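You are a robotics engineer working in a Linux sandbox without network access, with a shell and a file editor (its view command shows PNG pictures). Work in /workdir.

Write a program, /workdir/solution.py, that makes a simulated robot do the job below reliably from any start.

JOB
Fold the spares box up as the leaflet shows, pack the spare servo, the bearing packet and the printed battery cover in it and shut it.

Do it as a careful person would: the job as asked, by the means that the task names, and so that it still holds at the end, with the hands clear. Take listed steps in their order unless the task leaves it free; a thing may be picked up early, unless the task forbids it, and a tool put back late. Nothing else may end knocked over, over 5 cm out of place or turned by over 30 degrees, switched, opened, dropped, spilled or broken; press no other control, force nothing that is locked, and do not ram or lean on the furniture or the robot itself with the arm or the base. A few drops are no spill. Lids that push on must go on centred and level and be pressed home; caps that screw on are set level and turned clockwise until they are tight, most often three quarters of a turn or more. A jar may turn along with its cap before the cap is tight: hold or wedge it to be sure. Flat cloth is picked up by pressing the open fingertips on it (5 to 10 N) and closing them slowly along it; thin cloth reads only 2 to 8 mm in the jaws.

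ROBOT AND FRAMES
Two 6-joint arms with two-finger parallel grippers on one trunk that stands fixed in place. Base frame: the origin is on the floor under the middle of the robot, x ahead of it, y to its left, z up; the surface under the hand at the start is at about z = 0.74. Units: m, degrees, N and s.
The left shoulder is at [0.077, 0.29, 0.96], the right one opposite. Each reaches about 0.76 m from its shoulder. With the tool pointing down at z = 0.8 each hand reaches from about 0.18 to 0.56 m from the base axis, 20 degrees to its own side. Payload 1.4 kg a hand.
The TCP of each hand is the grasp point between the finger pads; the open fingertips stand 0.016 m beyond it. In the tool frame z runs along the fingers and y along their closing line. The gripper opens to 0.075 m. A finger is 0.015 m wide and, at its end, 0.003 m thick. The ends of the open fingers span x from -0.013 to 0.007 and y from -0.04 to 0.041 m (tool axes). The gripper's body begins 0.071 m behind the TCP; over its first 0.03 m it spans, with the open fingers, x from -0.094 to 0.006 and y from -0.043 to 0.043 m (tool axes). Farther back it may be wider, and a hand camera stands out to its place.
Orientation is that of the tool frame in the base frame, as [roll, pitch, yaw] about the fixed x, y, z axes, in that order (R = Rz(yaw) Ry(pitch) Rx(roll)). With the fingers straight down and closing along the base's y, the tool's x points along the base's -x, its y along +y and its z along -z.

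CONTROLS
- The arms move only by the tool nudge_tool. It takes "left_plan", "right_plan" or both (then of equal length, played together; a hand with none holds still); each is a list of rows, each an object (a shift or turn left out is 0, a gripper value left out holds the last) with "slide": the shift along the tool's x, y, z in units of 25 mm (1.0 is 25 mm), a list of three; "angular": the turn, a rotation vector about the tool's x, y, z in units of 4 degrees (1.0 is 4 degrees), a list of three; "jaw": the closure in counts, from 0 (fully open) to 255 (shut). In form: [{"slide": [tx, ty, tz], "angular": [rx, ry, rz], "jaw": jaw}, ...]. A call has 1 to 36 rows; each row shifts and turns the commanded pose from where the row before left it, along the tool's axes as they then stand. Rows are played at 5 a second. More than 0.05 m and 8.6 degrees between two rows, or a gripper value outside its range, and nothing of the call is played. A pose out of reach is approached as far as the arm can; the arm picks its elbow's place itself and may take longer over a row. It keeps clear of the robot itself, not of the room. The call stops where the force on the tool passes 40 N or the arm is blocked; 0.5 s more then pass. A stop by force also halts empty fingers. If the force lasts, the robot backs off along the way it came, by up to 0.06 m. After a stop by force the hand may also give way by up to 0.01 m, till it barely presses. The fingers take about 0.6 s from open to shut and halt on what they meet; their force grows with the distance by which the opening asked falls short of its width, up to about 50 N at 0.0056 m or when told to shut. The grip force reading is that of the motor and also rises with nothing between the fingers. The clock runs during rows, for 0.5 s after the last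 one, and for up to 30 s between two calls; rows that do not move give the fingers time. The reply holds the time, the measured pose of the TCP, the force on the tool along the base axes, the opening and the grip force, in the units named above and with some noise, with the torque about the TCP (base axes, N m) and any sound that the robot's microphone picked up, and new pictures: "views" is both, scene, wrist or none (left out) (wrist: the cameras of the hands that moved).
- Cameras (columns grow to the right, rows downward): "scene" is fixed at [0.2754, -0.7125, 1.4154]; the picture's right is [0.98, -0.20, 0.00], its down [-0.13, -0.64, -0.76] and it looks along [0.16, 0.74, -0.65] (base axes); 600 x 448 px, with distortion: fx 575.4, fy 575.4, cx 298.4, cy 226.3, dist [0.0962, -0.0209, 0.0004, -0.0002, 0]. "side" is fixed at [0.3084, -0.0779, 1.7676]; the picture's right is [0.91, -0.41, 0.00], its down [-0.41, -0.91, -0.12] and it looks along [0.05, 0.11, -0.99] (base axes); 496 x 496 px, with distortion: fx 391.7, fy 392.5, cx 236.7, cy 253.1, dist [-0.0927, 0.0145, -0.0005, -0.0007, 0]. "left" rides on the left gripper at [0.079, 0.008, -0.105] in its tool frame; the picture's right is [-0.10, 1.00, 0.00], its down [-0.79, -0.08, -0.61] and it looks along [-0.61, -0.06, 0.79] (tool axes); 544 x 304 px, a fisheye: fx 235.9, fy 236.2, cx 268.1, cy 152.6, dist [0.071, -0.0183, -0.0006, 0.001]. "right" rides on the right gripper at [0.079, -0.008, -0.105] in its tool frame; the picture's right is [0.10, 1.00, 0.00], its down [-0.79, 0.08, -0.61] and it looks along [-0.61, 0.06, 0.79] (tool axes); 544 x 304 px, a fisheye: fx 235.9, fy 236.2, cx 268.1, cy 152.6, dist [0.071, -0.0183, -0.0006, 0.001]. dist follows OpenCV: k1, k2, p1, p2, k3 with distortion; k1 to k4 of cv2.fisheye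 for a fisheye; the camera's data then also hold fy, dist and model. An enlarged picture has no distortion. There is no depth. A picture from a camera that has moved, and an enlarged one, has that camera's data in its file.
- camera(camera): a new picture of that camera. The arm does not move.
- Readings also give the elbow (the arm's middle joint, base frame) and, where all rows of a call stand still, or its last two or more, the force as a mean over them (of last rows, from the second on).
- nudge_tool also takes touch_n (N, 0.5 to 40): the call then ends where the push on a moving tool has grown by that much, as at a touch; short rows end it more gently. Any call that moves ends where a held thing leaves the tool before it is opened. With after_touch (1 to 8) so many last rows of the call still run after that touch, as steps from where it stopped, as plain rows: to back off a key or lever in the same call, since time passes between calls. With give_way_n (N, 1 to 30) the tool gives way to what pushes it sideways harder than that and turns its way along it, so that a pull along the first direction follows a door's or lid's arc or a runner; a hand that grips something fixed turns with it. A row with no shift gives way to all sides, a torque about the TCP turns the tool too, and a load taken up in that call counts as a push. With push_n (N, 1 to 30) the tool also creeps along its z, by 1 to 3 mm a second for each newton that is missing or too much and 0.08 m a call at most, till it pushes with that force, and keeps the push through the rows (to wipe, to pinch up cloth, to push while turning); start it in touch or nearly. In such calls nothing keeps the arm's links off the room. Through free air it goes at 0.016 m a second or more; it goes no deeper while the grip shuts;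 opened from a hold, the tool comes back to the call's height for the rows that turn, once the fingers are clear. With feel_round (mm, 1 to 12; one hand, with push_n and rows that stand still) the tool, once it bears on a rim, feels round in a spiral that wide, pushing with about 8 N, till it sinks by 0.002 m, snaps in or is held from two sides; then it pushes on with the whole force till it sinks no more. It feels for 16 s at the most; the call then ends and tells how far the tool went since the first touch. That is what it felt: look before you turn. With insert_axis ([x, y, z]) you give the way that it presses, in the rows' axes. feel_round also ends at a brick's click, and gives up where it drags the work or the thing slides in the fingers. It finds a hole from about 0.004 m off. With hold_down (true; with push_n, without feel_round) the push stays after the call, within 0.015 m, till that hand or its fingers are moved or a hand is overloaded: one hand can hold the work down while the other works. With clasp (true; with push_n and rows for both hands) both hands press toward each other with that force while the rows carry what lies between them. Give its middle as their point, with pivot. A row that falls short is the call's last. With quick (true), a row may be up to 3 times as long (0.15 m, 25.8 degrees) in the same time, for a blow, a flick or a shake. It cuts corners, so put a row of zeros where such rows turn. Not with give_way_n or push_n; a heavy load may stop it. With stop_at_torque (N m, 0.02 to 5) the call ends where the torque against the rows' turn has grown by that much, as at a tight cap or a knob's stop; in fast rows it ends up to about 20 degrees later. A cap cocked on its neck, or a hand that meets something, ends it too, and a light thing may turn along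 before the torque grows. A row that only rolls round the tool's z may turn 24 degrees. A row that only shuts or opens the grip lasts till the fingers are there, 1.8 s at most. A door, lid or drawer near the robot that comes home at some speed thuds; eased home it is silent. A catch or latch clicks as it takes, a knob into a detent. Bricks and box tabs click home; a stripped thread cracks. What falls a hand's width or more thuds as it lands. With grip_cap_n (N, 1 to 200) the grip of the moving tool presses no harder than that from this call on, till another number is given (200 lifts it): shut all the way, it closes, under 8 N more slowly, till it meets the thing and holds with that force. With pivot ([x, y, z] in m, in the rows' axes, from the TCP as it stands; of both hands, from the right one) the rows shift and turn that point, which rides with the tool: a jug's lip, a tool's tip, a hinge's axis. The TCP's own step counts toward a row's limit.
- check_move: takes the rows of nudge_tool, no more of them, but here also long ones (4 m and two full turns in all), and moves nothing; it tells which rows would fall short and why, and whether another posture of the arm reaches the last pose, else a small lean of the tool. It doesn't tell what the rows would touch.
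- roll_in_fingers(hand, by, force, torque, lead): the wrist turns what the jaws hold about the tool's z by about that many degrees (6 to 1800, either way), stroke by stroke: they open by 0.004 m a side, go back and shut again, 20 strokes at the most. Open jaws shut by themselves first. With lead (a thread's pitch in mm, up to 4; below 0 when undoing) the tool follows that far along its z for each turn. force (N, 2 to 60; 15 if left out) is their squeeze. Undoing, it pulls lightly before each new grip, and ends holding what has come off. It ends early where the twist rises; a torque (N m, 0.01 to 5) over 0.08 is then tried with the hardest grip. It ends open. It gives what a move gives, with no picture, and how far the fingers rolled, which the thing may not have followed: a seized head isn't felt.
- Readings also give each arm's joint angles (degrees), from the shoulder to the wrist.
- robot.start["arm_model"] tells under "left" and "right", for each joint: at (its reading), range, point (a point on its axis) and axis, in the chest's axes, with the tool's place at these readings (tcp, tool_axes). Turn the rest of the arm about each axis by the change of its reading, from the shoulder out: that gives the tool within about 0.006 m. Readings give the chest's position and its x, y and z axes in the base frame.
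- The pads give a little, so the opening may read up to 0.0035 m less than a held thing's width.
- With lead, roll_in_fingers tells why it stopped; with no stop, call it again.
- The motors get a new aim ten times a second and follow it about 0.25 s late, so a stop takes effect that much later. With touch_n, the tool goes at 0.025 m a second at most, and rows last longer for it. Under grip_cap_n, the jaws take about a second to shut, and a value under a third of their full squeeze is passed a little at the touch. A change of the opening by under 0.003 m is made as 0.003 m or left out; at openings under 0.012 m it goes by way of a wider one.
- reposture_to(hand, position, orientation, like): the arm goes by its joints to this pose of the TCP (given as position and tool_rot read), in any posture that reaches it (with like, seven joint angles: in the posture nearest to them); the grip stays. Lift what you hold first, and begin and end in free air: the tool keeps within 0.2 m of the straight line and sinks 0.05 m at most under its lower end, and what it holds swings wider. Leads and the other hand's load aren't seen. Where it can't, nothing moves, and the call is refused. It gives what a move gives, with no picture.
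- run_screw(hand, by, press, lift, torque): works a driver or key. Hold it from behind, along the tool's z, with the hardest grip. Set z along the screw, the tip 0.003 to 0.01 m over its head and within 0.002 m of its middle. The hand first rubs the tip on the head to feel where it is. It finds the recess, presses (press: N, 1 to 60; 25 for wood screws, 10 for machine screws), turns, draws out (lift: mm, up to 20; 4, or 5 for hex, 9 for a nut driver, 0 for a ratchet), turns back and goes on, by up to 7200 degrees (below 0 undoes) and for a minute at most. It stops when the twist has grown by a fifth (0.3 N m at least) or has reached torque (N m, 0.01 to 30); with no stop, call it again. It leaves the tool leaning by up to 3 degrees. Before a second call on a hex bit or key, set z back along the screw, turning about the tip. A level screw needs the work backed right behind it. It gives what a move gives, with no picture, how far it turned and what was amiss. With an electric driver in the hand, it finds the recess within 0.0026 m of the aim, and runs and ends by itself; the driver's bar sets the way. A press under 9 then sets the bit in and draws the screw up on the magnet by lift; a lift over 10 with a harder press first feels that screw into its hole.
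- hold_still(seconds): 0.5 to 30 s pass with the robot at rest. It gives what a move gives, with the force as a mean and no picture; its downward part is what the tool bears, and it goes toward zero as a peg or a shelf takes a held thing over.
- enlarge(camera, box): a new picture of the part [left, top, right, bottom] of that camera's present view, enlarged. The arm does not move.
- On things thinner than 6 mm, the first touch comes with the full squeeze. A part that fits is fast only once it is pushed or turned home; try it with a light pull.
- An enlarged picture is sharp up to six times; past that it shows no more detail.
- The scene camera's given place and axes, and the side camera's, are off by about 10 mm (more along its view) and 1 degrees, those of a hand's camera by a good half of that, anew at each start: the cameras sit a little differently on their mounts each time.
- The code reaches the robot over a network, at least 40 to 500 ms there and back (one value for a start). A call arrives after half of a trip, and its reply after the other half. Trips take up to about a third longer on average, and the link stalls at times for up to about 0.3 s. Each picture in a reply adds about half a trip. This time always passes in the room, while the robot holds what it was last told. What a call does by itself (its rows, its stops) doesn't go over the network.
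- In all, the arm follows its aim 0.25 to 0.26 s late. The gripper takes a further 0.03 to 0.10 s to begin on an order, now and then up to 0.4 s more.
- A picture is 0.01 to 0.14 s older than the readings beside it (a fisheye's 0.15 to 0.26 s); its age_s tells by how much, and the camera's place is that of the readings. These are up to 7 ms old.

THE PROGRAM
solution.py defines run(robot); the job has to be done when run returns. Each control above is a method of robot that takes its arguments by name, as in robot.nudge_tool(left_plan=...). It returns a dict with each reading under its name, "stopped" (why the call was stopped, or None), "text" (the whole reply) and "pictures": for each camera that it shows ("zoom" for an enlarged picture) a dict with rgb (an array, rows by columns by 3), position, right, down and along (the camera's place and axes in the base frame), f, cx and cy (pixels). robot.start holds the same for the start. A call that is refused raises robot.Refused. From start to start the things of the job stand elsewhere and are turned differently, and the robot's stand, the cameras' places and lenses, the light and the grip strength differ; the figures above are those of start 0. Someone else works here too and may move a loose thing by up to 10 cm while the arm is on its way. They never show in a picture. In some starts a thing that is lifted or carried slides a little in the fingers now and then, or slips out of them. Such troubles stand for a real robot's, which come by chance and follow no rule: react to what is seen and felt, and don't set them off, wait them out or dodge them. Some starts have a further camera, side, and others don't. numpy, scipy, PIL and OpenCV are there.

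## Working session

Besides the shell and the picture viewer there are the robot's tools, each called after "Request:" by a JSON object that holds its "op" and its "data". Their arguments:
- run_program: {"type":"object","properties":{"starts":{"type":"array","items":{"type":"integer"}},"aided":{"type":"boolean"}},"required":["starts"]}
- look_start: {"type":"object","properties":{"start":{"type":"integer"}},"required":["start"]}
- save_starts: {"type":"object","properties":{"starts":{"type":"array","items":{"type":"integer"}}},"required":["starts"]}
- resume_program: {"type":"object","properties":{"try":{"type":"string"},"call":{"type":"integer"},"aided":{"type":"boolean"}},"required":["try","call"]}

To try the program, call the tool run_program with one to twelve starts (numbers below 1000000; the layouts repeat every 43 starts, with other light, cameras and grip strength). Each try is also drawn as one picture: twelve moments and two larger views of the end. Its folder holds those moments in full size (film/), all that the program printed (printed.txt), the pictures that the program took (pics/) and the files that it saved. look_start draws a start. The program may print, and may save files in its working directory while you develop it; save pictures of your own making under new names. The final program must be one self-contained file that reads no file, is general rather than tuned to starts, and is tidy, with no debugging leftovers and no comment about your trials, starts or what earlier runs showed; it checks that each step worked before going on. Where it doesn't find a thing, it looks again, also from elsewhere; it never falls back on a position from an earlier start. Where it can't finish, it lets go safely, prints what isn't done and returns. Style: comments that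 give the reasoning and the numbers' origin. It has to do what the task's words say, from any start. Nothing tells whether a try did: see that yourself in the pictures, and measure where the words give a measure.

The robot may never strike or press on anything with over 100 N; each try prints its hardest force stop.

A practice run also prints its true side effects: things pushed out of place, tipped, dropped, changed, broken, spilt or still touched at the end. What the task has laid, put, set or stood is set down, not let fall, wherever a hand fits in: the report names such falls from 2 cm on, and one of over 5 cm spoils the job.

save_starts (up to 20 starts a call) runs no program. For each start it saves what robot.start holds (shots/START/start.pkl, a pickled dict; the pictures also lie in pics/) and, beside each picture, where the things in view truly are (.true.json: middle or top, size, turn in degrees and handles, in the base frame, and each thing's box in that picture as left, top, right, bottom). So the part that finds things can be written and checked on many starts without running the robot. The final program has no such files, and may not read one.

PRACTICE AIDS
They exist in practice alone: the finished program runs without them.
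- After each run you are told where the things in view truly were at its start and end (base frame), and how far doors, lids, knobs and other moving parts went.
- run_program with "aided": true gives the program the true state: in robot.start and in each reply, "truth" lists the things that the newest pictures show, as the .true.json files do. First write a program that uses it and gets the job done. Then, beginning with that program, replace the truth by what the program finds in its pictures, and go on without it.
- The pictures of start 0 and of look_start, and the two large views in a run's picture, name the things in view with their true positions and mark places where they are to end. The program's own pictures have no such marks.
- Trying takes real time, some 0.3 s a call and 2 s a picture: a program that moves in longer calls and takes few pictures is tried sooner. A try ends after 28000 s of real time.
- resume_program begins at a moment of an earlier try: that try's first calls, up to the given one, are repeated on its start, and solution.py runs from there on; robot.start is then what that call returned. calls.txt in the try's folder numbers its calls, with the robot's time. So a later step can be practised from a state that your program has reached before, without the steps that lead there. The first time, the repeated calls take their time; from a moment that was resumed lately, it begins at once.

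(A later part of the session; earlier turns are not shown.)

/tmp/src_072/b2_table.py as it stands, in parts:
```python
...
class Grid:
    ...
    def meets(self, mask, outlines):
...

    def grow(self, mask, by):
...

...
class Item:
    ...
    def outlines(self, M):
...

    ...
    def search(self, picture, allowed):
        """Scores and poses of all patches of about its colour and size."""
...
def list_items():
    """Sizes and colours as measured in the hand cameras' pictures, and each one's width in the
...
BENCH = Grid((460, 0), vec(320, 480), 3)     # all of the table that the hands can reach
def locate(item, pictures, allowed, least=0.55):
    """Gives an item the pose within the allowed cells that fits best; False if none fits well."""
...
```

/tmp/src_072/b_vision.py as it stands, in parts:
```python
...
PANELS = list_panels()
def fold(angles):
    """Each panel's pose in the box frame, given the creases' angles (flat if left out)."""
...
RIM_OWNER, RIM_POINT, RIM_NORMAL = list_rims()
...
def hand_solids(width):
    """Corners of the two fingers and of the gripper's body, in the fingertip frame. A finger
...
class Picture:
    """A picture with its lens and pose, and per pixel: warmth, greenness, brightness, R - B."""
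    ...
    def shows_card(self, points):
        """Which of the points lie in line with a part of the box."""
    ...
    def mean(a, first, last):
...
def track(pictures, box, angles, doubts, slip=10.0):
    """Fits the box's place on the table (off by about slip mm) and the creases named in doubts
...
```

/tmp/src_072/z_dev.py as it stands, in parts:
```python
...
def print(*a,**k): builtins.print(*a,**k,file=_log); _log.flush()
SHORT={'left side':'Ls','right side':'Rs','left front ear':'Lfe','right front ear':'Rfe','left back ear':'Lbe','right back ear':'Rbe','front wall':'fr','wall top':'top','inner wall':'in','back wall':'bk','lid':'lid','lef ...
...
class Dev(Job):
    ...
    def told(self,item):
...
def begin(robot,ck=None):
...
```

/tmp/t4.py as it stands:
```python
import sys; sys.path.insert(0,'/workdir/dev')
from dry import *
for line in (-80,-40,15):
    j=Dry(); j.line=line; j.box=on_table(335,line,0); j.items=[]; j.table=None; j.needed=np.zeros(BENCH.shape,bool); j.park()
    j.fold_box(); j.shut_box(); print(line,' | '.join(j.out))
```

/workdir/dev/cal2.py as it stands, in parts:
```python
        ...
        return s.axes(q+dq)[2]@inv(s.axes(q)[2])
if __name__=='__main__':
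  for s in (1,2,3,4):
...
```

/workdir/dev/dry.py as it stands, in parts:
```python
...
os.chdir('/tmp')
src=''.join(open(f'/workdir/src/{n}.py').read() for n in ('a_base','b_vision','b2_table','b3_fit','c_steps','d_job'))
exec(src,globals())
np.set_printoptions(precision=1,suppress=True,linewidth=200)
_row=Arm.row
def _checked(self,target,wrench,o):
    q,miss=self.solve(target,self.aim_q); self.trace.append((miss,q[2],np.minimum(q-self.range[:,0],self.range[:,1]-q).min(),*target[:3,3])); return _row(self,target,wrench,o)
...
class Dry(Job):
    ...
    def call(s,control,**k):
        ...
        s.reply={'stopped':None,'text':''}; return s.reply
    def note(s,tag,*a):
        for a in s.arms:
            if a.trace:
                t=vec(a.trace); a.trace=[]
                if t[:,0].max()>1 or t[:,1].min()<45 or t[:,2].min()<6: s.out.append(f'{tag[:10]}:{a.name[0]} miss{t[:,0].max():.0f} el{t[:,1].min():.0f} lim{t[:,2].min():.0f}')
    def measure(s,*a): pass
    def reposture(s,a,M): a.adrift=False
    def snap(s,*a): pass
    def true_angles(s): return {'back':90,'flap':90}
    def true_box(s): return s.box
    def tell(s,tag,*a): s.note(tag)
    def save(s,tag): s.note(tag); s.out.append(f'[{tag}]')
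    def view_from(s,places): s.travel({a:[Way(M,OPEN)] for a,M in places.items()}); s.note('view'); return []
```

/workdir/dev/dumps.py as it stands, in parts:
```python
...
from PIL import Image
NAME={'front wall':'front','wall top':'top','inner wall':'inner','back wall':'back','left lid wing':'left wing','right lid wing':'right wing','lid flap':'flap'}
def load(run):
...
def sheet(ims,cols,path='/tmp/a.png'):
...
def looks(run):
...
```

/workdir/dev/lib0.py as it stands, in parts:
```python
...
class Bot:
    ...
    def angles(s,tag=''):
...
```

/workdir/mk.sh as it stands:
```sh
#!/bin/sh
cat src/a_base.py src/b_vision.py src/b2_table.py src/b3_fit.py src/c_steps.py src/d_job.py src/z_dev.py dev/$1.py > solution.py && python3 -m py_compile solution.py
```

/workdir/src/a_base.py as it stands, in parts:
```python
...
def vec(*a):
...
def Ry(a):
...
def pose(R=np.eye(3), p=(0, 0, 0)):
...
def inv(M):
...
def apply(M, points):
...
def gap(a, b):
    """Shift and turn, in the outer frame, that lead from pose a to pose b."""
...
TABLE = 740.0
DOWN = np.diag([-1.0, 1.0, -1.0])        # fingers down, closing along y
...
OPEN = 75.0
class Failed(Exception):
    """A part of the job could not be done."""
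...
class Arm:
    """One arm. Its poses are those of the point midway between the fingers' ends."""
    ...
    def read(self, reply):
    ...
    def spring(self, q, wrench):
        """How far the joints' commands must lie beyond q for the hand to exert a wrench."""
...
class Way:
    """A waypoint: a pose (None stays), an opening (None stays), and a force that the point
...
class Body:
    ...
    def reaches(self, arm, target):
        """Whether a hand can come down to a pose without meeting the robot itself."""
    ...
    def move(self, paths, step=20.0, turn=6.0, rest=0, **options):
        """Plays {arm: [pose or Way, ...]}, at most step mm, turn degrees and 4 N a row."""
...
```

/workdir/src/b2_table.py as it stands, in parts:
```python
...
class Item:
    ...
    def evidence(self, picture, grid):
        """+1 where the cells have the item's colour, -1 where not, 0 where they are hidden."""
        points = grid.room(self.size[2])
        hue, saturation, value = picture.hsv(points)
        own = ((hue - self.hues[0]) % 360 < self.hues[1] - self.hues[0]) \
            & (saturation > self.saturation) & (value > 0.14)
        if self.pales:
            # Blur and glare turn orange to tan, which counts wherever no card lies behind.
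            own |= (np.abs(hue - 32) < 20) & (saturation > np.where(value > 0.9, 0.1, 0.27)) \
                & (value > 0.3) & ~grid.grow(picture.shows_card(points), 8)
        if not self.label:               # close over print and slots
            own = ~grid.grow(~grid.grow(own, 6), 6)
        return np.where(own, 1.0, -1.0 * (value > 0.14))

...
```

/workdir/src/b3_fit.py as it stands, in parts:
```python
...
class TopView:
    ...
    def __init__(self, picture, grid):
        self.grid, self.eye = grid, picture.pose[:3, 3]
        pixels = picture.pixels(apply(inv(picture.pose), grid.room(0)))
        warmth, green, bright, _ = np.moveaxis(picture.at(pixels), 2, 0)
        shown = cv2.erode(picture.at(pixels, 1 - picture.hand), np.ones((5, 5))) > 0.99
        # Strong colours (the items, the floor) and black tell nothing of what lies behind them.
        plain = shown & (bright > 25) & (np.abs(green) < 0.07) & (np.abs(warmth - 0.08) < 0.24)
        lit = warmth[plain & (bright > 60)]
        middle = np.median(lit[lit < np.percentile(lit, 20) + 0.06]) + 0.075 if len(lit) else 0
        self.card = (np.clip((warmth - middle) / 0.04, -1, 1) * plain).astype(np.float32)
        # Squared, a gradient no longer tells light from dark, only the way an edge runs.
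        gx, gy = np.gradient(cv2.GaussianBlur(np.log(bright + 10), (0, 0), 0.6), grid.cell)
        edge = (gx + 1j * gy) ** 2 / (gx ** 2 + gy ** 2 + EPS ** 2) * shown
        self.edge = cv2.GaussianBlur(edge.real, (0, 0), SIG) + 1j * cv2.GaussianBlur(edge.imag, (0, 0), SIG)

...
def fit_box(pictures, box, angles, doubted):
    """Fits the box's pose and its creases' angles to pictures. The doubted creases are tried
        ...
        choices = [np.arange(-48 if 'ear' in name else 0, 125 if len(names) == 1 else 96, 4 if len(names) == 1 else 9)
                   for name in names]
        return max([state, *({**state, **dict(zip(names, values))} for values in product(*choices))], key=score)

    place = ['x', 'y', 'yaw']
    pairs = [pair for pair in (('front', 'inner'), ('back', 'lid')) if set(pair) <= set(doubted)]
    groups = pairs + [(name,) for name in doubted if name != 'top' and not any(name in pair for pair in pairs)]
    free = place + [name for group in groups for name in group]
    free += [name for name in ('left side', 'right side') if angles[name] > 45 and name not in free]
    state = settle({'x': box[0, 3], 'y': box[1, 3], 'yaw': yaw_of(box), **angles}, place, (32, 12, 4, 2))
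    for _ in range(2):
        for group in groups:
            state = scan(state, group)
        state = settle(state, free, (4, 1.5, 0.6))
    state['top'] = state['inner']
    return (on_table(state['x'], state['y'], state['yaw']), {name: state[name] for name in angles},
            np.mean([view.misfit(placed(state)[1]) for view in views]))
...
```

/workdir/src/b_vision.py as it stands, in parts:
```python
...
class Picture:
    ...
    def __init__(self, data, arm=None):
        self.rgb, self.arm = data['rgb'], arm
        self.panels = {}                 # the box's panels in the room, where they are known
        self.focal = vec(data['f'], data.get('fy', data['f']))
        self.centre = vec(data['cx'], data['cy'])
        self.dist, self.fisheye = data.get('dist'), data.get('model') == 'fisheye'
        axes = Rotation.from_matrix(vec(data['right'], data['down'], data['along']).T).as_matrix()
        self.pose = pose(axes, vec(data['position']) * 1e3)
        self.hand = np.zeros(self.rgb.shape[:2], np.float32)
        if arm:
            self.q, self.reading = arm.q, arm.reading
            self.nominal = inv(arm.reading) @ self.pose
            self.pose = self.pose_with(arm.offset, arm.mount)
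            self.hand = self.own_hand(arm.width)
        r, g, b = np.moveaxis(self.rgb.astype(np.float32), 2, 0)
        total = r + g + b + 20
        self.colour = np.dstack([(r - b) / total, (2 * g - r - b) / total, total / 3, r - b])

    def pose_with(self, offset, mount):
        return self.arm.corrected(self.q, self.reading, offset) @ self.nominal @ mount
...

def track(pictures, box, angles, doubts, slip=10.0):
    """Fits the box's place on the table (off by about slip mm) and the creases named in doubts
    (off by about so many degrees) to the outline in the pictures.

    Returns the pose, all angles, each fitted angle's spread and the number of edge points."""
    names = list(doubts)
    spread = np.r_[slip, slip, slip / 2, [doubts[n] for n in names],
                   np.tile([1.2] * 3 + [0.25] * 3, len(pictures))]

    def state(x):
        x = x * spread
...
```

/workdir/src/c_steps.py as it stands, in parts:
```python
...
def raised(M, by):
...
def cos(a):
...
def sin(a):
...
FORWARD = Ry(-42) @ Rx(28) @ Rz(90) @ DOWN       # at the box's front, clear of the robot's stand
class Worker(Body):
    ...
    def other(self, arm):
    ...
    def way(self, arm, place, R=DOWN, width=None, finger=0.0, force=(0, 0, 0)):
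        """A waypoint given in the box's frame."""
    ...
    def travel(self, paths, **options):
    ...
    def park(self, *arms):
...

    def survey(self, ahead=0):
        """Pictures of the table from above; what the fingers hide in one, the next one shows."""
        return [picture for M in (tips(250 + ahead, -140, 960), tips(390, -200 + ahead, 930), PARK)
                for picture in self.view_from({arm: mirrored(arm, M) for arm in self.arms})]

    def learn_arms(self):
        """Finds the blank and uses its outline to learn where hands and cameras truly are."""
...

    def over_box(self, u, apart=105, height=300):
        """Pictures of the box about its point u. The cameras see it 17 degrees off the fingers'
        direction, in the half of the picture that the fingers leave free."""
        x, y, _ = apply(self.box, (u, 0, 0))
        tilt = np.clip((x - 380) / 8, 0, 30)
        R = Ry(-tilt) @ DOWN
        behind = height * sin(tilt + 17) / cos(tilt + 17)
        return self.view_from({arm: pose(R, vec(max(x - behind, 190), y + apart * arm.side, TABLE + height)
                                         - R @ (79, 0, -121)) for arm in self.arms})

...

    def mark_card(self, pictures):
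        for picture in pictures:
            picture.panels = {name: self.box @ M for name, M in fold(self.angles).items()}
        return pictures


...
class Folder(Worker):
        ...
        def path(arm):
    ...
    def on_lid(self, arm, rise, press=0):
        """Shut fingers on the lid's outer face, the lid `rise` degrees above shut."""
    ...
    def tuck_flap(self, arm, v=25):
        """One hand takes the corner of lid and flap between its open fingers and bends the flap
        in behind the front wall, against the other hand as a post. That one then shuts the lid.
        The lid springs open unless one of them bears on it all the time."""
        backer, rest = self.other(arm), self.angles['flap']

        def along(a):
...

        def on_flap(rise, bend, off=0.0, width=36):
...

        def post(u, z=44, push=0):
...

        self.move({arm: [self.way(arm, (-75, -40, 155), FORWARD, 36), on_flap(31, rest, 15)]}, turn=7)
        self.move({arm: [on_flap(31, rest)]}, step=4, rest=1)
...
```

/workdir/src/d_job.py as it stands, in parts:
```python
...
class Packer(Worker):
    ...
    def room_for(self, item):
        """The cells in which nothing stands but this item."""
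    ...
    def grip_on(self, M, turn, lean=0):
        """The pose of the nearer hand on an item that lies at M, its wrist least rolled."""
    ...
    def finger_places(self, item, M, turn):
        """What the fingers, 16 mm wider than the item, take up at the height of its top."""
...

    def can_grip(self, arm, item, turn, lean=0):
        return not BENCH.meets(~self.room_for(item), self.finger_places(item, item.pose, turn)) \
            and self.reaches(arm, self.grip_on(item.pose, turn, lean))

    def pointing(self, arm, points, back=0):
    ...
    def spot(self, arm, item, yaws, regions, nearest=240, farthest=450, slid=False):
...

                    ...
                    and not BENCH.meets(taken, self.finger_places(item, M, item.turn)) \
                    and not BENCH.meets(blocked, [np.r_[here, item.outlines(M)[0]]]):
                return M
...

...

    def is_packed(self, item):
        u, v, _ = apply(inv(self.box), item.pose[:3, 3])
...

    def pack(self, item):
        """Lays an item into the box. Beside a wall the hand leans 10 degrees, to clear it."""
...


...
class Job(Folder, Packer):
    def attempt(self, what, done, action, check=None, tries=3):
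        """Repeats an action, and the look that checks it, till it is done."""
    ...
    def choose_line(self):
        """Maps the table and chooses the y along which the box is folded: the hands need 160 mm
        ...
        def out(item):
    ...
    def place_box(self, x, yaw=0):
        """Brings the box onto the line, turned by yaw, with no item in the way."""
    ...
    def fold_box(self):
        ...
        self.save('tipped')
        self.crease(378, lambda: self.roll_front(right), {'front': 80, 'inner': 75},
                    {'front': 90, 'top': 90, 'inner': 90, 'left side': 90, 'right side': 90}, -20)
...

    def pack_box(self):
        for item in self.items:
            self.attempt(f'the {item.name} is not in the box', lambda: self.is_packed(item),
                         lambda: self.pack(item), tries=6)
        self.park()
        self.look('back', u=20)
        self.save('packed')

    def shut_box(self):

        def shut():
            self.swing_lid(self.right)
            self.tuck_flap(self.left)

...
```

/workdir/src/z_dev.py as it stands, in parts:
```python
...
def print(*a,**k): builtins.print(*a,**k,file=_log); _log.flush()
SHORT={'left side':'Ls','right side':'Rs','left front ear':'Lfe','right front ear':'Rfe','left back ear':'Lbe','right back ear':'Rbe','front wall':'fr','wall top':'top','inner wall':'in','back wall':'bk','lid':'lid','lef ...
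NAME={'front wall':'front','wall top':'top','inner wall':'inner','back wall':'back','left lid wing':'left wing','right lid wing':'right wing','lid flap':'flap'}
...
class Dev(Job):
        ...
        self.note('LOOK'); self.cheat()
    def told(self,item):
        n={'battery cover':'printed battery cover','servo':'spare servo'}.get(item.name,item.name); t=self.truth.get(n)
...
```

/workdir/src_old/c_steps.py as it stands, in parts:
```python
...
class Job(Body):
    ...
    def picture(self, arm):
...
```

View /tmp/a.png

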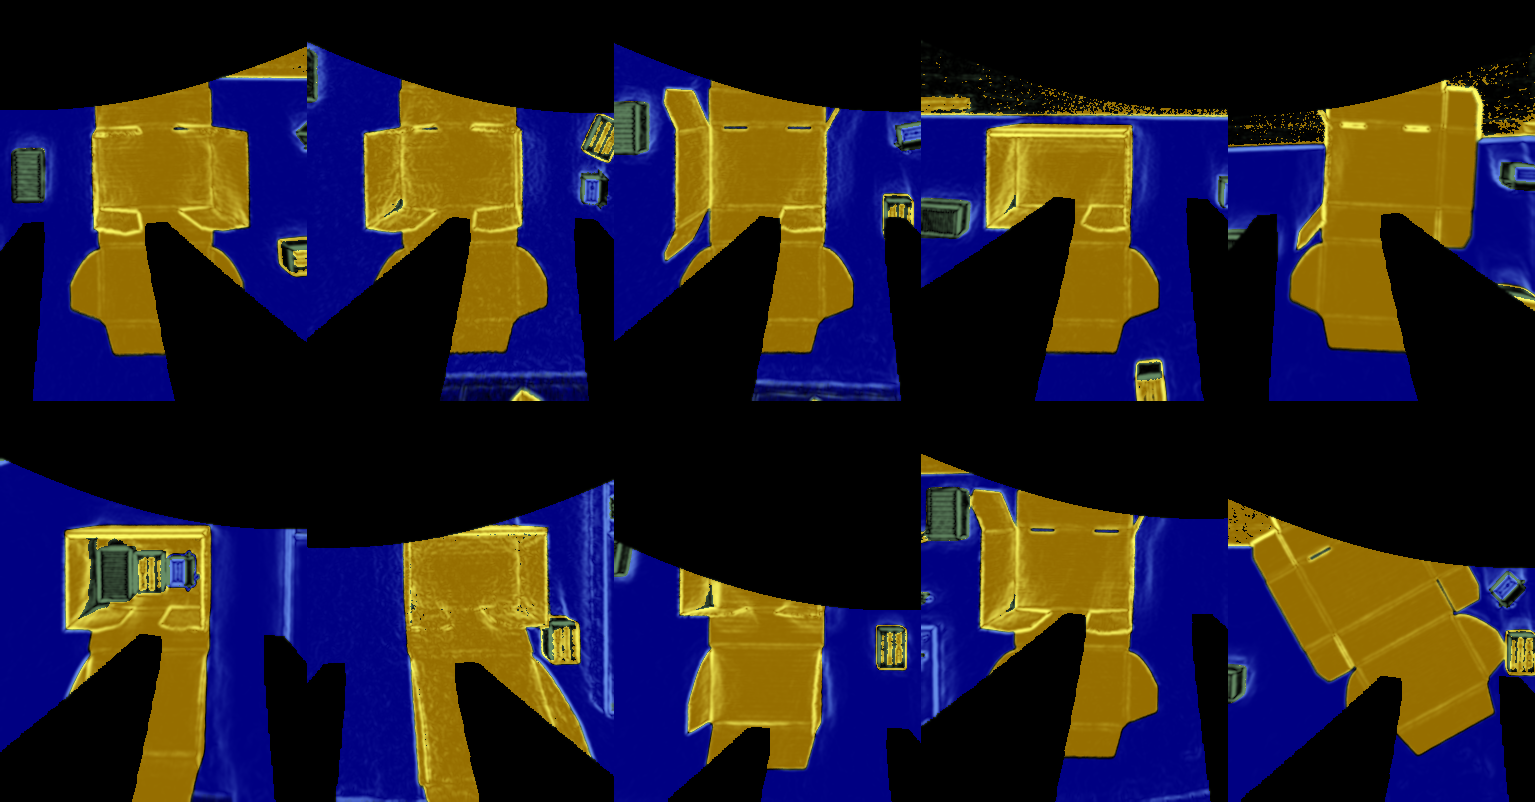

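```bash
cd /workdir; python3 - <<'E'
s=open('src/b3_fit.py').read()
s=s.replace('''        self.card = (np.clip((warmth - middle) / 0.04, -1, 1) * plain).astype(np.float32)
''','''        tan = green[plain & (bright > 60) & (warmth > middle)]
        plain &= (warmth < middle) | (green > (np.percentile(tan, 70) if len(tan) else 0) - 0.04)
        self.card = (np.clip((warmth - middle) / 0.04, -1, 1) * plain).astype(np.float32)
''')
open('src/b3_fit.py','w').write(s)
E
cat > dev/fit1.py <<'E'
import sys,time; sys.path.insert(0,'/workdir/dev')
from dumps import *
import dry
cv2.setNumThreads(1)
SH={'left side':'Ls','right side':'Rs','left front ear':'Lfe','right front ear':'Rfe','left back ear':'Lbe','right back ear':'Rbe','front':'fr','top':'top','inner':'in','back':'bk','lid':'lid','left wing':'Lw','right wing':'Rw','flap':'fl'}
def cases(run):
    prev=dict.fromkeys(PANELS,0.0)
    for i,(a,b) in enumerate(looks(run)):
        ang=dict(a.s['angles']); d=[n for n in ang if abs(ang[n]-prev[n])>1e-6]
        prev={**ang,**a.true}
        yield i,(a,b),a.s['box'],ang,d,true_box(a),prev
def report(run,i,P,box,ang,d,tb,ta,show=True):
    t=time.time(); B,A,m=fit_box(P,box,ang,d); e=gap(tb,B)[[0,1,5]]
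    s=f"{run[4:]} {i} e{e.round(1)} m{m:.2f} "+' '.join(f"{SH[n]}{ta[n]:.0f}:{A[n]-ta[n]:+.0f}" for n in SH if n in d or abs(A[n]-ta[n])>5)+f" {time.time()-t:.0f}s"
    bad=np.abs(e).max()>3 or any(abs(A[n]-ta[n])>5 for n in d) or m>.15
    if show or bad: print(s,flush=True)
    return e,m,{n:A[n]-ta[n] for n in d}
if __name__=='__main__':
    for run in sys.argv[2:]:
        R=[report(run,*c,show=sys.argv[1]=='all') for c in cases(run)]
        E=vec([r[0] for r in R]); print('==',run,len(R),'mean',E.mean(0).round(1),'sd',E.std(0).round(1),'misfit',np.percentile([r[1] for r in R],(50,100)).round(2).tolist(),flush=True)
E
OMP_NUM_THREADS=1 python3 dev/fit1.py all 072_start6
```

```text
start6 0 e[ 0.   0.6 -0.3] m0.04  0s
start6 1 e[ 0.2  0.4 -0.1] m0.04  0s
start6 2 e[ 0.2 -1.4  0.1] m0.03 Rs84:+1 Rfe-34:+1 Rbe-35:+0 1s
start6 3 e[ 0.6 -0.6  0.1] m0.04 Ls85:-1 Lfe-35:+0 Lbe-36:+0 1s
start6 4 e[ 0.7 -0.4  0.1] m0.07 Ls81:+0 Rfe-26:-8 Lbe93:-1 Rbe-27:-8 1s
start6 5 e[-0.  -0.9 -0.1] m0.04  0s
start6 6 e[ 1.6 -0.8  0.8] m0.04 Rs80:+2 Rbe90:-0 1s
start6 7 e[0.5 0.1 0.6] m0.04  0s
start6 8 e[ 1.  -0.6  0.7] m0.03 Rs79:+1 Rfe88:+2 1s
start6 9 e[ 0.1 -0.9 -0.1] m0.03 Ls77:-0 Lfe86:+8 1s
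start6 10 e[ 1.6  1.  -0.1] m0.05 Ls86:+2 Rs86:+0 fr35:+1 1s
start6 11 e[-0.5 -0.5 -0.1] m0.03 Ls90:-1 Rs89:+1 fr90:+1 top87:-6 in92:-11 1s
start6 12 e[ 0.5 -0.5 -0.1] m0.04  0s
start6 13 e[ 4.5 -2.  -0.2] m0.05 fl38:+16 0s
start6 14 e[ 3.5 -1.  -0.2] m0.05 Rw92:-0 0s
start6 15 e[ 3.5 -1.6  0.8] m0.06 Lw94:-2 0s
start6 16 e[ 0.9  0.6 -0.1] m0.04  0s
start6 17 e[3.9 0.6 0.5] m0.03 bk30:+2 0s
start6 18 e[2.  0.6 0.3] m0.04  0s
start6 19 e[ 0.9  0.1 -0.1] m0.03 bk88:+0 lid94:-2 fl86:+12 1s
start6 20 e[ 0.9  0.  -0.4] m0.03  0s
== 072_start6 21 mean [ 1.3 -0.3  0.1] sd [1.4 0.8 0.4] misfit [0.04, 0.07]
```

```bash
cd /workdir; export OMP_NUM_THREADS=1; (python3 dev/fit1.py bad 072_start2 072_start4 072_start5 072_start9 069_start1 > /tmp/f1.txt &  python3 dev/fit1.py bad 072_start11 072_start13 072_start19 069_start7 068_start0 069_start5 > /tmp/f2.txt; wait); cat /tmp/f1.txt /tmp/f2.txt | cut -c1-130
```

```text
start2 9 e[-0.9  0.  -0.1] m0.02 Rs79:+0 Rfe86:+6 1s
start2 12 e[-1.9 -1.3 -0.4] m0.02 Ls90:+0 Rs89:+2 fr90:+0 top88:-5 in92:-9 1s
start2 14 e[ 1.5 -0.2  0. ] m0.03 fl41:+6 0s
start2 20 e[-1.3 -1.4 -0.2] m0.04 bk86:-32 lid47:-9 fl43:+7 1s
start2 21 e[-0.6 -6.6  0.9] m0.30 Ls89:-10 Rs89:+8 bk18:+68 lid84:-37 Rw76:+18 0s
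start2 22 e[-0.7  0.2 -0. ] m0.22 lid40:+44 0s
start2 23 e[ 74.3 -58.1  -0.5] m0.23 bk25:+36 lid46:+8 fl64:+28 2s
start2 24 e[ 0.9 -0.4  0.5] m0.17 bk7:+18 Lw79:+16 1s
start2 26 e[ 75.9 -10.8   0.6] m0.24 bk2:+6 lid24:+57 fl64:-6 2s
== 072_start2 27 mean [ 5.  -3.1 -0.1] sd [19.9 11.   0.3] misfit [0.03, 0.3]
start4 11 e[-1.   0.7 -0.4] m0.02 Ls90:+0 Rs89:+1 fr90:+0 top86:-4 in93:-11 2s
start4 13 e[ 2.1  1.6 -0.1] m0.03 fl38:+12 1s
start4 19 e[-0.6  1.6  0.6] m0.03 bk88:+0 lid92:-1 fl88:+7 2s
== 072_start4 21 mean [-0.1  0.7 -0.2] sd [0.9 0.6 0.3] misfit [0.03, 0.06]
start5 3 e[ 1.  -3.   0.2] m0.06 Rs85:-2 Rfe-35:-1 Rbe-36:-0 1s
start5 5 e[ 0.8 -3.1 -0.1] m0.08 Ls80:-0 Lbe92:+3 Rbe-28:-7 1s
start5 10 e[ 1.4 -2.5  0.1] m0.09 Ls87:+1 Rs87:-3 fr35:+26 1s
start5 11 e[-0.9 -1.7  0.4] m0.06 Ls90:+2 Rs89:+1 fr90:+0 top87:-5 in92:-10 1s
start5 13 e[ 3.  -3.   0.9] m0.07 top87:+6 fl43:+13 0s
start5 14 e[ 3.6 -0.  -0.9] m0.06 top87:+6 Rw95:-3 0s
start5 15 e[ 0.1 -6.   1.7] m0.07 top87:+6 0s
start5 16 e[ 3.4 -2.5  0.4] m0.06 top87:+6 0s
start5 17 e[ 1.1 -4.5  1.1] m0.06 top87:+6 Lw0:+4 1s
== 072_start5 18 mean [ 0.6 -2.5  0.4] sd [1.7 1.3 0.6] misfit [0.06, 0.09]
start9 9 e[-0.9 -0.4 -0.2] m0.03 Rs78:-0 Rfe87:+6 1s
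start9 12 e[-2.  -0.4 -0. ] m0.03 Ls90:-0 Rs89:+1 fr90:+0 top87:-4 in92:-9 1s
start9 14 e[ 3.  2. -0.] m0.04 top87:+5 fl41:+15 1s
== 072_start9 19 mean [-0.3  0.3  0.1] sd [1.3 0.8 0.3] misfit [0.04, 0.05]
start1 12 e[-0.8 -0.1  0.2] m0.03 Ls89:+0 Rs89:+1 fr90:+1 top77:+4 in102:-21 1s
start1 14 e[ 2.6  0.3 -0.1] m0.03 fl40:+8 1s
start1 15 e[1.4 0.9 0.2] m0.05 Rw1:+7 1s
start1 21 e[ 0.2  0.5 -0.9] m0.03 bk88:+0 lid94:-3 fl85:+10 1s
== 069_start1 23 mean [ 0.4  0.3 -0.2] sd [1.  0.7 0.3] misfit [0.04, 0.13]
== 072_start11 6 mean [-0.7  0.8 -0.2] sd [0.4 0.9 0.1] misfit [0.04, 0.04]
start13 11 e[-1.6 -0.2  0.2] m0.02 Ls90:+1 Rs89:+1 fr90:+0 top88:-6 in92:-10 1s
start13 19 e[-0.2 -1.5  0.1] m0.06 top87:+5 bk90:-46 lid50:+4 fl43:-5 1s
start13 20 e[ 6.2 -2.   0.1] m0.31 top86:+6 bk15:+76 0s
start13 22 e[ 76.2 -58.8   0.5] m0.20 Ls91:+8 top86:+6 bk21:+42 lid50:+4 fl66:+35 2s
start13 23 e[ 6.1 -0.7 -0.3] m0.19 top86:+6 bk4:+16 Lw79:+17 0s
start13 25 e[-0.1  0.1 -0.6] m0.04 top86:+6 bk3:+13 lid37:-20 fl66:+18 1s
== 072_start13 26 mean [ 3.2 -3.  -0.1] sd [14.7 11.2  0.4] misfit [0.03, 0.31]
start19 8 e[-1.4 -1.  -0. ] m0.03 Rs77:+2 Rfe86:+6 1s
start19 11 e[-1.6 -0.5 -0.8] m0.02 Ls90:+2 Rs89:+1 fr90:+1 top87:-5 in92:-10 1s
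start19 13 e[ 1.   1.6 -1. ] m0.04 fl41:+7 1s
start19 17 e[ 0.5 -3.   1.6] m0.05 bk30:+0 1s
start19 19 e[-0.5  1.  -0.2] m0.03 bk88:-1 lid93:+0 fl87:+9 1s
== 072_start19 21 mean [-0.9 -0.4 -0.2] sd [1.  1.  0.5] misfit [0.03, 0.08]
start7 10 e[-0.4 -0.4  0.3] m0.02 Ls77:-0 Lfe85:+8 1s
start7 12 e[-0.6 -0.6  0.8] m0.02 Ls90:-1 Rs89:+1 fr90:+0 top87:-5 in92:-10 2s
start7 14 e[ 3.  -1.2  0.1] m0.03 fl44:+6 1s
start7 20 e[-1.1  0.2  0.7] m0.02 top87:+5 bk88:-1 lid94:+0 fl86:+9 1s
== 069_start7 22 mean [0.4 0.1 0.2] sd [0.9 0.6 0.4] misfit [0.03, 0.06]
start0 0 e[-0.9 -0.1 -0. ] m0.02 Ls90:-1 Rs89:+0 Lfe90:+5 Rfe90:+14 Lbe90:-10 Rbe90:+2 fr90:+0 top80:+4 in100:-16 bk88:+0 lid92:-0
== 068_start0 2 mean [-0.4 -0.1 -0. ] sd [0.4 0.1 0. ] misfit [0.07, 0.11]
start5 11 e[ 0.5 -2.6  0.1] m0.11 Ls87:+2 Rs86:-2 fr35:+25 1s
start5 14 e[ 0.1 -1.9 -0.1] m0.07 Ls86:+2 Rs86:-1 fr24:+4 top55:-10 in42:+3 1s
start5 15 e[-2.9 -0.5  0.7] m0.07 Ls87:+3 Rs87:-0 Lfe82:+6 fr14:+3 top52:-7 in40:+5 1s
== 069_start5 16 mean [-0.2 -2.   0.3] sd [1.1 0.5 0.3] misfit [0.07, 0.11]
```

```bash
cd /workdir; sed -n '116,134p' runs/072_start19/log.txt | cut -c1-150; sed -n '8,14p' runs/072_start2/log.txt | cut -c1-150; grep -n -B3 -A4 "left the tool" runs/072_start9/log.txt | cut -c1-150 | head -12; sed -n '69,86p' runs/072_start13/log.txt | cut -c1-150
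```

```text
== open 347 t=872.1
350 cover [ 395. -291.] 0 s0.91 e[-4. -2.]0
354 grip |R[   6. -297.    2.] w44 F[-0. -1.  1.]
358 set down bk30 |R[  2. -46.  10.] w44 F[0. 1. 0.]
363 cover [391. -39.] 0 s0.75 e[ 2. -0.]-1
366 servo [249. 132.] 0 s0.75 e[ 2. -3.]0
370 grip |L[-130.  131.    2.] w41 F[ 1. -1.  2.]
374 set down |L[ 3. 49.  9.] w41 F[ 0. -0.  1.]
379 servo [385.  51.] -4 s0.68 e[ 3. -5.]-5
383 packet [485. 145.] 3 s0.95 e[ 3. -1.]1
387 grip bk12 Lw96 lid-2 |L[106. 136.   4.] w56 F[-1.  1.  2.]
391 set down |L[1. 1. 7.] w56 F[ 1. -0.  3.]
397 packet [453.  56.] 94 s0.68 e[70. 46.]-88
407 packet [451.  57.] 127 s0.65 e[68. 47.]-55
411 grip bk15 db[  6. -12.  -1.] |L[47. 77. 50.] lag[ 17. -15. -45.] w0 F[-2.  4. 20.]
   BACK OFF ['<lambda>', 'pack']  the grip has missed
423 packet [390.  -4.] -2 s0.67 e[ 3. -5.]-2
426 LOOK db[ 4. -9. -0.]
== packed 426 t=1014.7
23 servo [229. 191.] -50 s0.78 e[-1. -1.]-0
27 grip |L[-99. 148.   4.] w40 F[-0. -1.  1.]
27 shift servo [229.2 190.6] -> [404. 198.]
   NOTE 28 stopped in row 3 (left hand): the held thing left the tool; the commanded pose is now the  
   BACK OFF ['bring', 'move']  stopped in row 3 (left hand): 
40 servo [239. 177.] -62 s0.77 e[-0. -2.]0
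44 grip |L[-88. 135.   3.] w41 F[ 1. -1.  2.]
17-49 cover [ 488. -184.] 154 s0.86 e[1. 1.]3
18-53 grip |R[ 171. -176.    3.] w44 F[0. 0. 2.]
19-53 shift battery cover [ 487.8 -183.7] -> [ 452. -192.]
20:   NOTE 54 stopped in row 3 (right hand): the held thing left the tool; the commanded pose is now the 
21-   BACK OFF ['bring', 'move']  stopped in row 3 (right hand):
22-68 cover [ 482. -193.] 163 s0.86 e[2. 1.]3
23-72 grip |R[ 166. -185.   -1.] lag[2. 1. 6.] w45 F[0. 0. 1.]
24-72 shift battery cover [ 482.4 -192.9] -> [ 452. -192.]
197 roll 60 Rfe92 top47 db[1. 2. 0.] |R[-44. -48.  81.] lag[-8.  0. -1.] w56 F[-1. -2.  2.]
198 roll 90 fr85 Rfe89 top85 db[1. 2. 0.] |R[-48. -48.  56.] w62 F[-3. -2.  2.]
199 roll 120 in44 Rs90 top78 db[1. 2. 0.] |R[-48. -48.  39.] w50 F[-2. -2.  3.]
200 roll 150 fr89 in51 top94 db[1. 2. 0.] |R[-50. -46.  26.] w28 F[ 0. -0.  3.]
   NOTE 201 stopped in row 3 (right hand): the held thing left the tool; the commanded pose is now the 
203 shut in108 top72 db[3. 3. 0.] |R[-60. -46.  20.] w5 F[2. 1. 4.]
205 light bk-1 db[3. 3. 0.] |R[-61. -47.  19.] w6 F[ 1. -1. 11.]
   NOTE 207  heard: click, click
207 seated in92 top88 db[3. 2. 0.] |L[-60.  57.  51.] lag[ 2. -4.  5.] w0 F[ 0.  2. 26.]
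213 LOOK db[3. 2. 0.]
== front 213 t=601.0
217 wall db[ 2. -1. -0.] |R[ -3. -86.  22.] w1 F[-3. -1. -0.]
221 LOOK
225 wall db[5. 2. 0.] |L[-4. 83. 20.] lag[-1.  0.  4.] w1 F[-3.  3.  0.]
228 under bk-2 db[0. 5. 0.] t7 |R[277. -43.  36.] w75 F[-3. -0.  0.]
233 hold bk-0 fl35 db[4. 1. 0.] |L[152.  33.  -4.] lag[ 4. -5.  4.] w30 F[ 2.  2. 27.]
238 flap most fl89 db[4. 1. 0.] |R[257. -40.  53.] lag[-0.  2.  9.] w75 F[ 3.  0. -4.]
244 LOOK db[4. 1. 0.]
```

```bash
cd /workdir; cat > /tmp/v3.py <<'E'
import sys,time; sys.path.insert(0,'/workdir/dev')
from dumps import *
ims=[]
for run,calls in (('072_start19',(397,)),('072_start13',(341,))):
    P,arms=load(run)
    for p in P:
        if p.s['call'] in calls:
            h,s,v=np.moveaxis(cv2.cvtColor(p.rgb.astype(np.float32)/255,cv2.COLOR_RGB2HSV),2,0)
            ims+=[p.rgb[:230,80:460],np.dstack([np.clip((40-h)*10,0,255)*(s>.3),s*255*(s>.52),0*v])[:230,80:460]]
            m=(s>.52)&(h<45)&(h>10)&(v>.14); print(np.histogram(h[m],range(12,42,2))[0])
sheet(ims,4)
E
python3 /tmp/v3.py
```

```text
[  79   68   81  701 4703 4945  717  931 3331 2528 1127  120    3    0]
[ 107  100   83  231  870 3164 2107  730  957 1180 2572 1409  266   72]
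```

View /tmp/a.png

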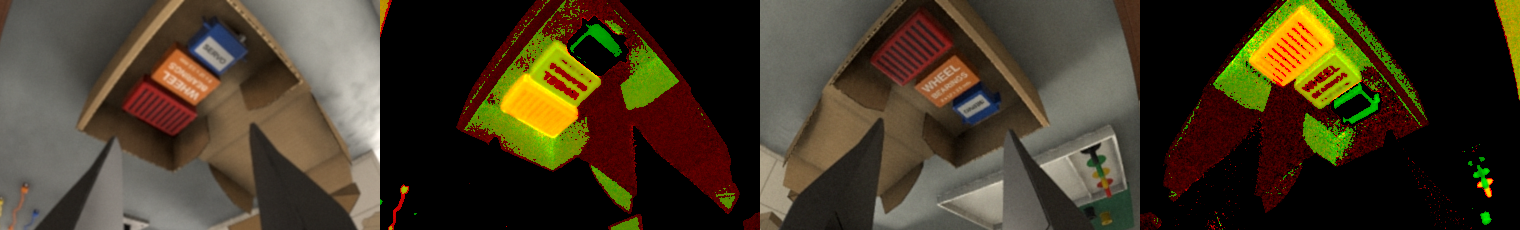

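```bash
cd /workdir; cat > /tmp/ed.py <<'E'
def sub(f,a,b):
    f='/workdir/src/'+f+'.py'; s=open(f).read(); assert s.count(a)==1,(f,a,s.count(a)); open(f,'w').write(s.replace(a,b))
def between(f,a,b,new):
    f='/workdir/src/'+f+'.py'; s=open(f).read(); i=s.index(a); j=s.index(b,i) if b else len(s); open(f,'w').write(s[:i]+new+s[j:])
A,B,B2,B3,C,D,Z='a_base','b_vision','b2_table','b3_fit','c_steps','d_job','z_dev'
E
python3 - <<'E'
import sys; sys.path.insert(0,'/tmp')
from ed import *
between(B2,"        if self.pales:\n","        if not self.label:",'''        if self.pales:
            # Blur and glare turn orange to tan, and shade turns tan card to a dark orange.
            own = np.where(grid.grow(picture.shows_card(points), 8), own & (value > picture.level),
                           own | (np.abs(hue - 32) < 20) & (saturation > np.where(value > 0.9, 0.1, 0.27)) & (value > 0.3))
''')
sub(B,"""        self.colour = np.dstack([(r - b) / total, (2 * g - r - b) / total, total / 3, r - b])
""","""        self.colour = np.dstack([(r - b) / total, (2 * g - r - b) / total, total / 3, r - b])
        self.level = np.median(self.rgb.max(2)[self.hand == 0]) / 255
""")
between(B,"\n\ndef track(",None,"")
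between(C,"    def view_from(","    def survey(",'''    def view_from(self, places, width=OPEN):
        """Takes the hands to {arm: pose} and returns their cameras' pictures from there."""
        self.travel({arm: [Way(M, width)] for arm, M in places.items()}, rest=3, views='wrist')
        shown = self.reply.get('pictures', {})
        return [Picture(shown.get(arm.name) or self.call('camera', camera=arm.name)['pictures'][arm.name], arm)
                for arm in places]

''')
between(C,"    def over_box(","    def mark_card(",'''    def over_box(self, arms, u, apart=105, height=300):
        """Pictures of the box about its point u. The cameras see it 17 degrees off the fingers'
        direction, in the half of the picture that the shut fingers leave free."""
        x, y, _ = apply(self.box, (u, 0, 0))
        tilt = np.clip((x - 380) / 8, 0, 30)
        R = Ry(-tilt) @ DOWN
        behind = height * sin(tilt + 17) / cos(tilt + 17)
        return self.view_from({arm: pose(R, vec(np.clip(x - behind, 190, 330), np.clip(y, -130, 130) + apart * arm.side,
                                                TABLE + height) - R @ (79, 0, -121)) for arm in arms}, 0)

    def measure(self, pictures, doubted):
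        """Takes the box's pose and creases from pictures; False if they fit badly."""
        self.box, self.angles, misfit = fit_box(pictures, self.box, self.angles, doubted)
        self.note(f'LOOK m{misfit:.2f}', doubted=doubted)
        return misfit < 0.15             # a right fit gives under 0.1, a wrong panel about 0.2

    def look(self, *doubted, u=0):
        """Measures the box's pose and the doubted creases, and notes where the loose items lie.
        If the box has moved far or looks otherwise than expected, it is looked at again."""
        for ahead, height in ((0, 300), (0, 300), (-40, 330), (60, 330), (0, 280)):
            before = self.box
            pictures = self.over_box(self.arms, u + ahead, height=height)
            if not self.measure(pictures, doubted):
                doubted = list(PANELS)[1:]
            elif np.linalg.norm(gap(before, self.box)[:2]) < 35:
                break
        else:
            raise Failed('the box was not recognised')
        self.park()
        self.mark_card(pictures)
        for item in self.items:
            if not self.is_packed(item):
                locate(item, pictures, self.table, 0.75)

    def is_packed(self, item):
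        u, v, _ = apply(inv(self.box), item.pose[:3, 3])
        return self.angles['inner'] > 70 and abs(u) < 50 and abs(v) < 75

''')
between(D,"    def is_packed(","    def pack(","")
# tuck
between(C,"        self.move({arm: [self.way(arm, (-75, -40, 155)",None,'''        def is_inside():
            """Outside, the flap stands out in front of the box at about 45 degrees."""
            self.measure(self.over_box([arm], 0), ['lid', 'flap'])
            return self.angles['flap'] > 72

        self.angles.update(back=88, lid=60)
        for _ in range(4):
            if is_inside():
                break
            rest = min(self.angles['flap'], 55)
            self.move({backer: [self.on_lid(backer, 34)]}, step=4)
            self.move({arm: [self.way(arm, (-75, -40, 155), FORWARD, 36), on_flap(31, rest, 15)]}, turn=7)
            self.move({arm: [on_flap(31, rest)]}, step=4, rest=1)
            self.tell('touch', arm)
            self.move({backer: [self.on_lid(backer, a, -2) for a in (38, 48)], arm: [on_flap(31, rest + 10)] * 2}, step=5)
            self.move({backer: [post(70, 125), post(92, 80), post(86)]}, turn=7)
            self.move({backer: [post(73)]}, step=3, rest=1)
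            self.tell('backed', arm)
            # The flap's end clears the wall from 101 degrees on; past 120 it would lose its spring.
            for rise, bend, width in ((32, 75, 36), (33, 92, 36), (32, 103, 36), (28, 106, 34), (23, 101, 28)):
                self.move({arm: [on_flap(rise, bend, width=width)], backer: [post(73, push=1)]}, step=3, rest=1)
                self.tell(f'{rise} {bend}', arm)
            self.move({backer: [post(82), post(80, 80), self.on_lid(backer, 36, -2)]}, step=15)
            self.move({backer: [self.on_lid(backer, 17)]}, step=4, rest=1)
            self.tell('on lid', arm)
            self.move({arm: [arm.aim @ pose(p=(0, 0, -25)), self.way(arm, (-85, -30, 130), FORWARD)]}, step=10)
            self.angles.update(lid=76, flap=96)
        self.move({backer: [self.on_lid(backer, rise, press) for rise, press in ((10, 0), (4, 1), (2, 1))]}, step=3, rest=2)
        self.tell('pressed', arm)
        self.move({backer: [self.on_lid(backer, rise, -2) for rise in (3, 10, 30)]}, step=5)
        self.travel({backer: [raised(backer.aim, 40)]})
        self.park()
''')
sub(C,"backer, rest = self.other(arm), self.angles['flap']","backer = self.other(arm)")
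sub(D,'''    def can_grip(self, arm, item, turn, lean=0):
        return not BENCH.meets(~self.room_for(item), self.finger_places(item, item.pose, turn)) \\
            and self.reaches(arm, self.grip_on(item.pose, turn, lean))
''','''    def meets_card(self, grip, width):
        """Whether a hand would come within 8 mm of a raised panel; sizes as in hand_solids."""
        rims = np.concatenate([apply(inv(grip) @ self.box @ M, RIM_POINT[RIM_OWNER == k])
                               for k, M in enumerate(fold(self.angles).values())])
        x, y, up = rims[:, 0], np.abs(rims[:, 1]), -rims[:, 2]
        fingers = (x > -14 - 0.9 * up) & (x < 14) & (y < np.minimum(width / 2 + 19 + 0.3 * up, 60))
        return np.any((up > 12) & np.where(up < 75, fingers, (np.abs(x) < 108) & (y < 60)))

    def can_grip(self, arm, item, turn, lean=0):
        grip = self.grip_on(item.pose, turn, lean)
        return not BENCH.meets(~self.room_for(item), self.finger_places(item, item.pose, turn)) \\
            and not self.meets_card(grip, item.widths[turn]) and self.reaches(arm, grip)
''')
sub(D,'''                    and not BENCH.meets(blocked, [np.r_[here, item.outlines(M)[0]]]):''','''                    and not BENCH.meets(blocked, [np.r_[here, item.outlines(M)[0]]]) \\
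                    and not any(self.meets_card(self.grip_on(M, turn), width) for turn, width in item.widths.items()):''')
between(D,"    def pack_box(","    def shut_box(",'''    def pack_box(self):

        def check():
            self.park()
            self.look('back', u=20)

        for item in self.items:
            self.attempt(f'the {item.name} is not in the box', lambda: self.is_packed(item),
                         lambda: self.pack(item), check, 6)
        self.save('packed')

''')
sub(D,"{'front': 80, 'inner': 75}","{'front': 80, 'inner': 70}")
between(Z,"    def measure(","    def told(","")
between(Z,"    def note(","    def snap(",'''    def note(self,tag,*arms,doubted=None):
        s=f'{self.calls} {tag}'; self.tag=tag; B=self.box
        if doubted is not None:
            t=self.true_angles(); s+=''.join(f" {SH2[n]}={self.angles[n]:.0f}"+(f"({t[n]:.0f})" if abs(t.get(n,self.angles[n])-self.angles[n])>4 else '') for n in doubted if n!='top')+' ;'
        if 'spares box' in self.truth:
            B=self.true_box(); t=self.truth['spares box']; last=self.__dict__.setdefault('last',{})
            for n,e in sorted(self.truth.items()):
                if n.startswith('spares') and n[11:] in SHORT and n in self.fresh and abs(e['now']-last.get(n,0))>(0.7 if abs(e['now'])<5 else 2.5):
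                    s+=f" {SHORT[n[11:]]}{e['now']:.0f}"; last[n]=e['now']
            d=gap(self.box,B)[[0,1,5]]
            if np.abs(d).max()>1.9: s+=f" db{d.round()}"
            if t['tilt']>1: s+=f" t{t['tilt']}"
        for a in arms:
            M=inv(B)@a.now; lag=gap(a.now,a.aim)[:3]
            s+=f" |{a.name[0].upper()}{M[:3,3].round()}"+(f" lag{lag.round()}" if np.abs(lag).max()>4 else '')+f" w{a.width:.0f} F{a.force.round()}"
        print(s)
''')
sub(Z,"_row=Arm.row\n","SH2={NAME.get(k,k):v for k,v in SHORT.items()}\n_row=Arm.row\n")
E
cat > dev/x17.py <<'E'
def experiment(robot):
    j=begin(robot); j.learn_arms()
    if j.truth: j.X=j.box@inv(j.true_box())
    j.choose_line(); print('line',j.line)
    for it in j.items: j.told(it)
    j.save('cal'); j.place_box(335); j.save('placed')
    j.fold_box(); j.pack_box(); j.shut_box(); print('DONE')
E
sed -i 's/    def measure(s,\*a): pass/    def measure(s,p,d):\n        if "lid" in d and len(d)==2: s.k=1-s.__dict__.get("k",0); s.angles["flap"]=45 if s.k else 96\n        return True/' dev/dry.py; sed -i 's/def view_from(s,places): s.travel({a:\[Way(M,OPEN)\]/def view_from(s,places,w=75): s.travel({a:[Way(M,w)]/' dev/dry.py; sed -n '22,40p' dev/dry.py | cut -c1-120; python3 /tmp/t4.py 2>&1 | tail -5 | cut -c1-600
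cat > /tmp/v4.py <<'E'
import sys,time; sys.path.insert(0,'/workdir/dev')
from dumps import *
for run in ['072_start2','072_start4','072_start6','072_start13','072_start19','069_start1','069_start7','072_start9','072_start11']:
    P,arms=load(run); it=list_items()[2]; out=[]
    for p in P[24:]:
        t=p.s['truth'].get('bearing packet')
        if p.pose[2,3]>1010 or not t or 'bearing packet' not in p.s['fresh']: continue
        T=apply(p.s['X'],vec(t['centre'])*1e3)
        p.panels={n:true_box(p)@M for n,M in fold({**p.s['angles'],**p.true}).items()}
        F=it.search(p,np.ones(BENCH.shape,bool))
        good=[s for s,M in F if np.linalg.norm(M[:2,3]-T[:2])<12]; bad=[s for s,M in F if np.linalg.norm(M[:2,3]-T[:2])>=12 and s>.4]
        out.append(f"{max(good,default=0):.2f}"[1:]+(f"!{max(bad):.2f}" if bad else ''))
    print(run,' '.join(out))
E
python3 /tmp/v4.py
```

```text
                t=vec(a.trace); a.trace=[]
                if t[:,0].max()>1 or t[:,1].min()<45 or t[:,2].min()<6: s.out.append(f'{tag[:10]}:{a.name[0]} miss{t[:,0
    def measure(s,p,d):
        if "lid" in d and len(d)==2: s.k=1-s.__dict__.get("k",0); s.angles["flap"]=45 if s.k else 96
        return True
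    def reposture(s,a,M): a.adrift=False
    def snap(s,*a): pass
    def true_angles(s): return {'back':90,'flap':90}
    def true_box(s): return s.box
    def tell(s,tag,*a): s.note(tag)
    def save(s,tag): s.note(tag); s.out.append(f'[{tag}]')
    def view_from(s,places,w=75): s.travel({a:[Way(M,w)] for a,M in places.items()}); s.note('view'); return []
-80 [sides] | [ears] | [tipped] | [front] | [flap] | [wings] | tipped:r miss0 el61 lim3 | view:r miss0 el61 lim3 | [open] | [shut]
-40 [sides] | [ears] | [tipped] | [front] | [flap] | [wings] | tipped:r miss3 el56 lim2 | view:r miss3 el56 lim2 | [open] | [shut]
15 [sides] | [ears] | [tipped] | [front] | [flap] | [wings] | tipped:r miss3 el56 lim2 | view:r miss3 el56 lim2 | [open] | [shut]
072_start2 .49 .50 .55 .83 .82 .85 .77 .51 .00!0.41 .93 .81 .79
072_start4 .00 .00 .95 .97 .00 .00 .97 .71 .99 .78
072_start6 .50 .70 .82 .00 .94 .97 .97 .81 .77
072_start13 .90 .91 .22 .40!0.53 .00 .88 .88 .00!0.75
072_start19 .93 .90 .00 .00 .95!0.55 .95!0.49 .46 .55!0.67 .00 .94 .95 .80!0.55 .77!0.63 .59 .79!0.59 .74!0.59
069_start1 .00!0.63 .00!0.51 .00 .00!0.71 .00!0.56 .00 .94!0.56 .00!0.54 .95 .75!0.64
069_start7 .76 .83 .00 .88 .94 .79 .61!0.61 .69 .93 .95 .35 .00!0.42 .49 .66 .96 .00!0.75
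072_start9 .86 .83 .00 .00 .00 .00 .00 .83 .41 .95 .92 .85 .95 .93 .94 .95 .95 .92 .88 .95 .91 .88 .94 .95
072_start11 .00!0.45 .00!0.48 .79 .83 .95 .96 .94
```

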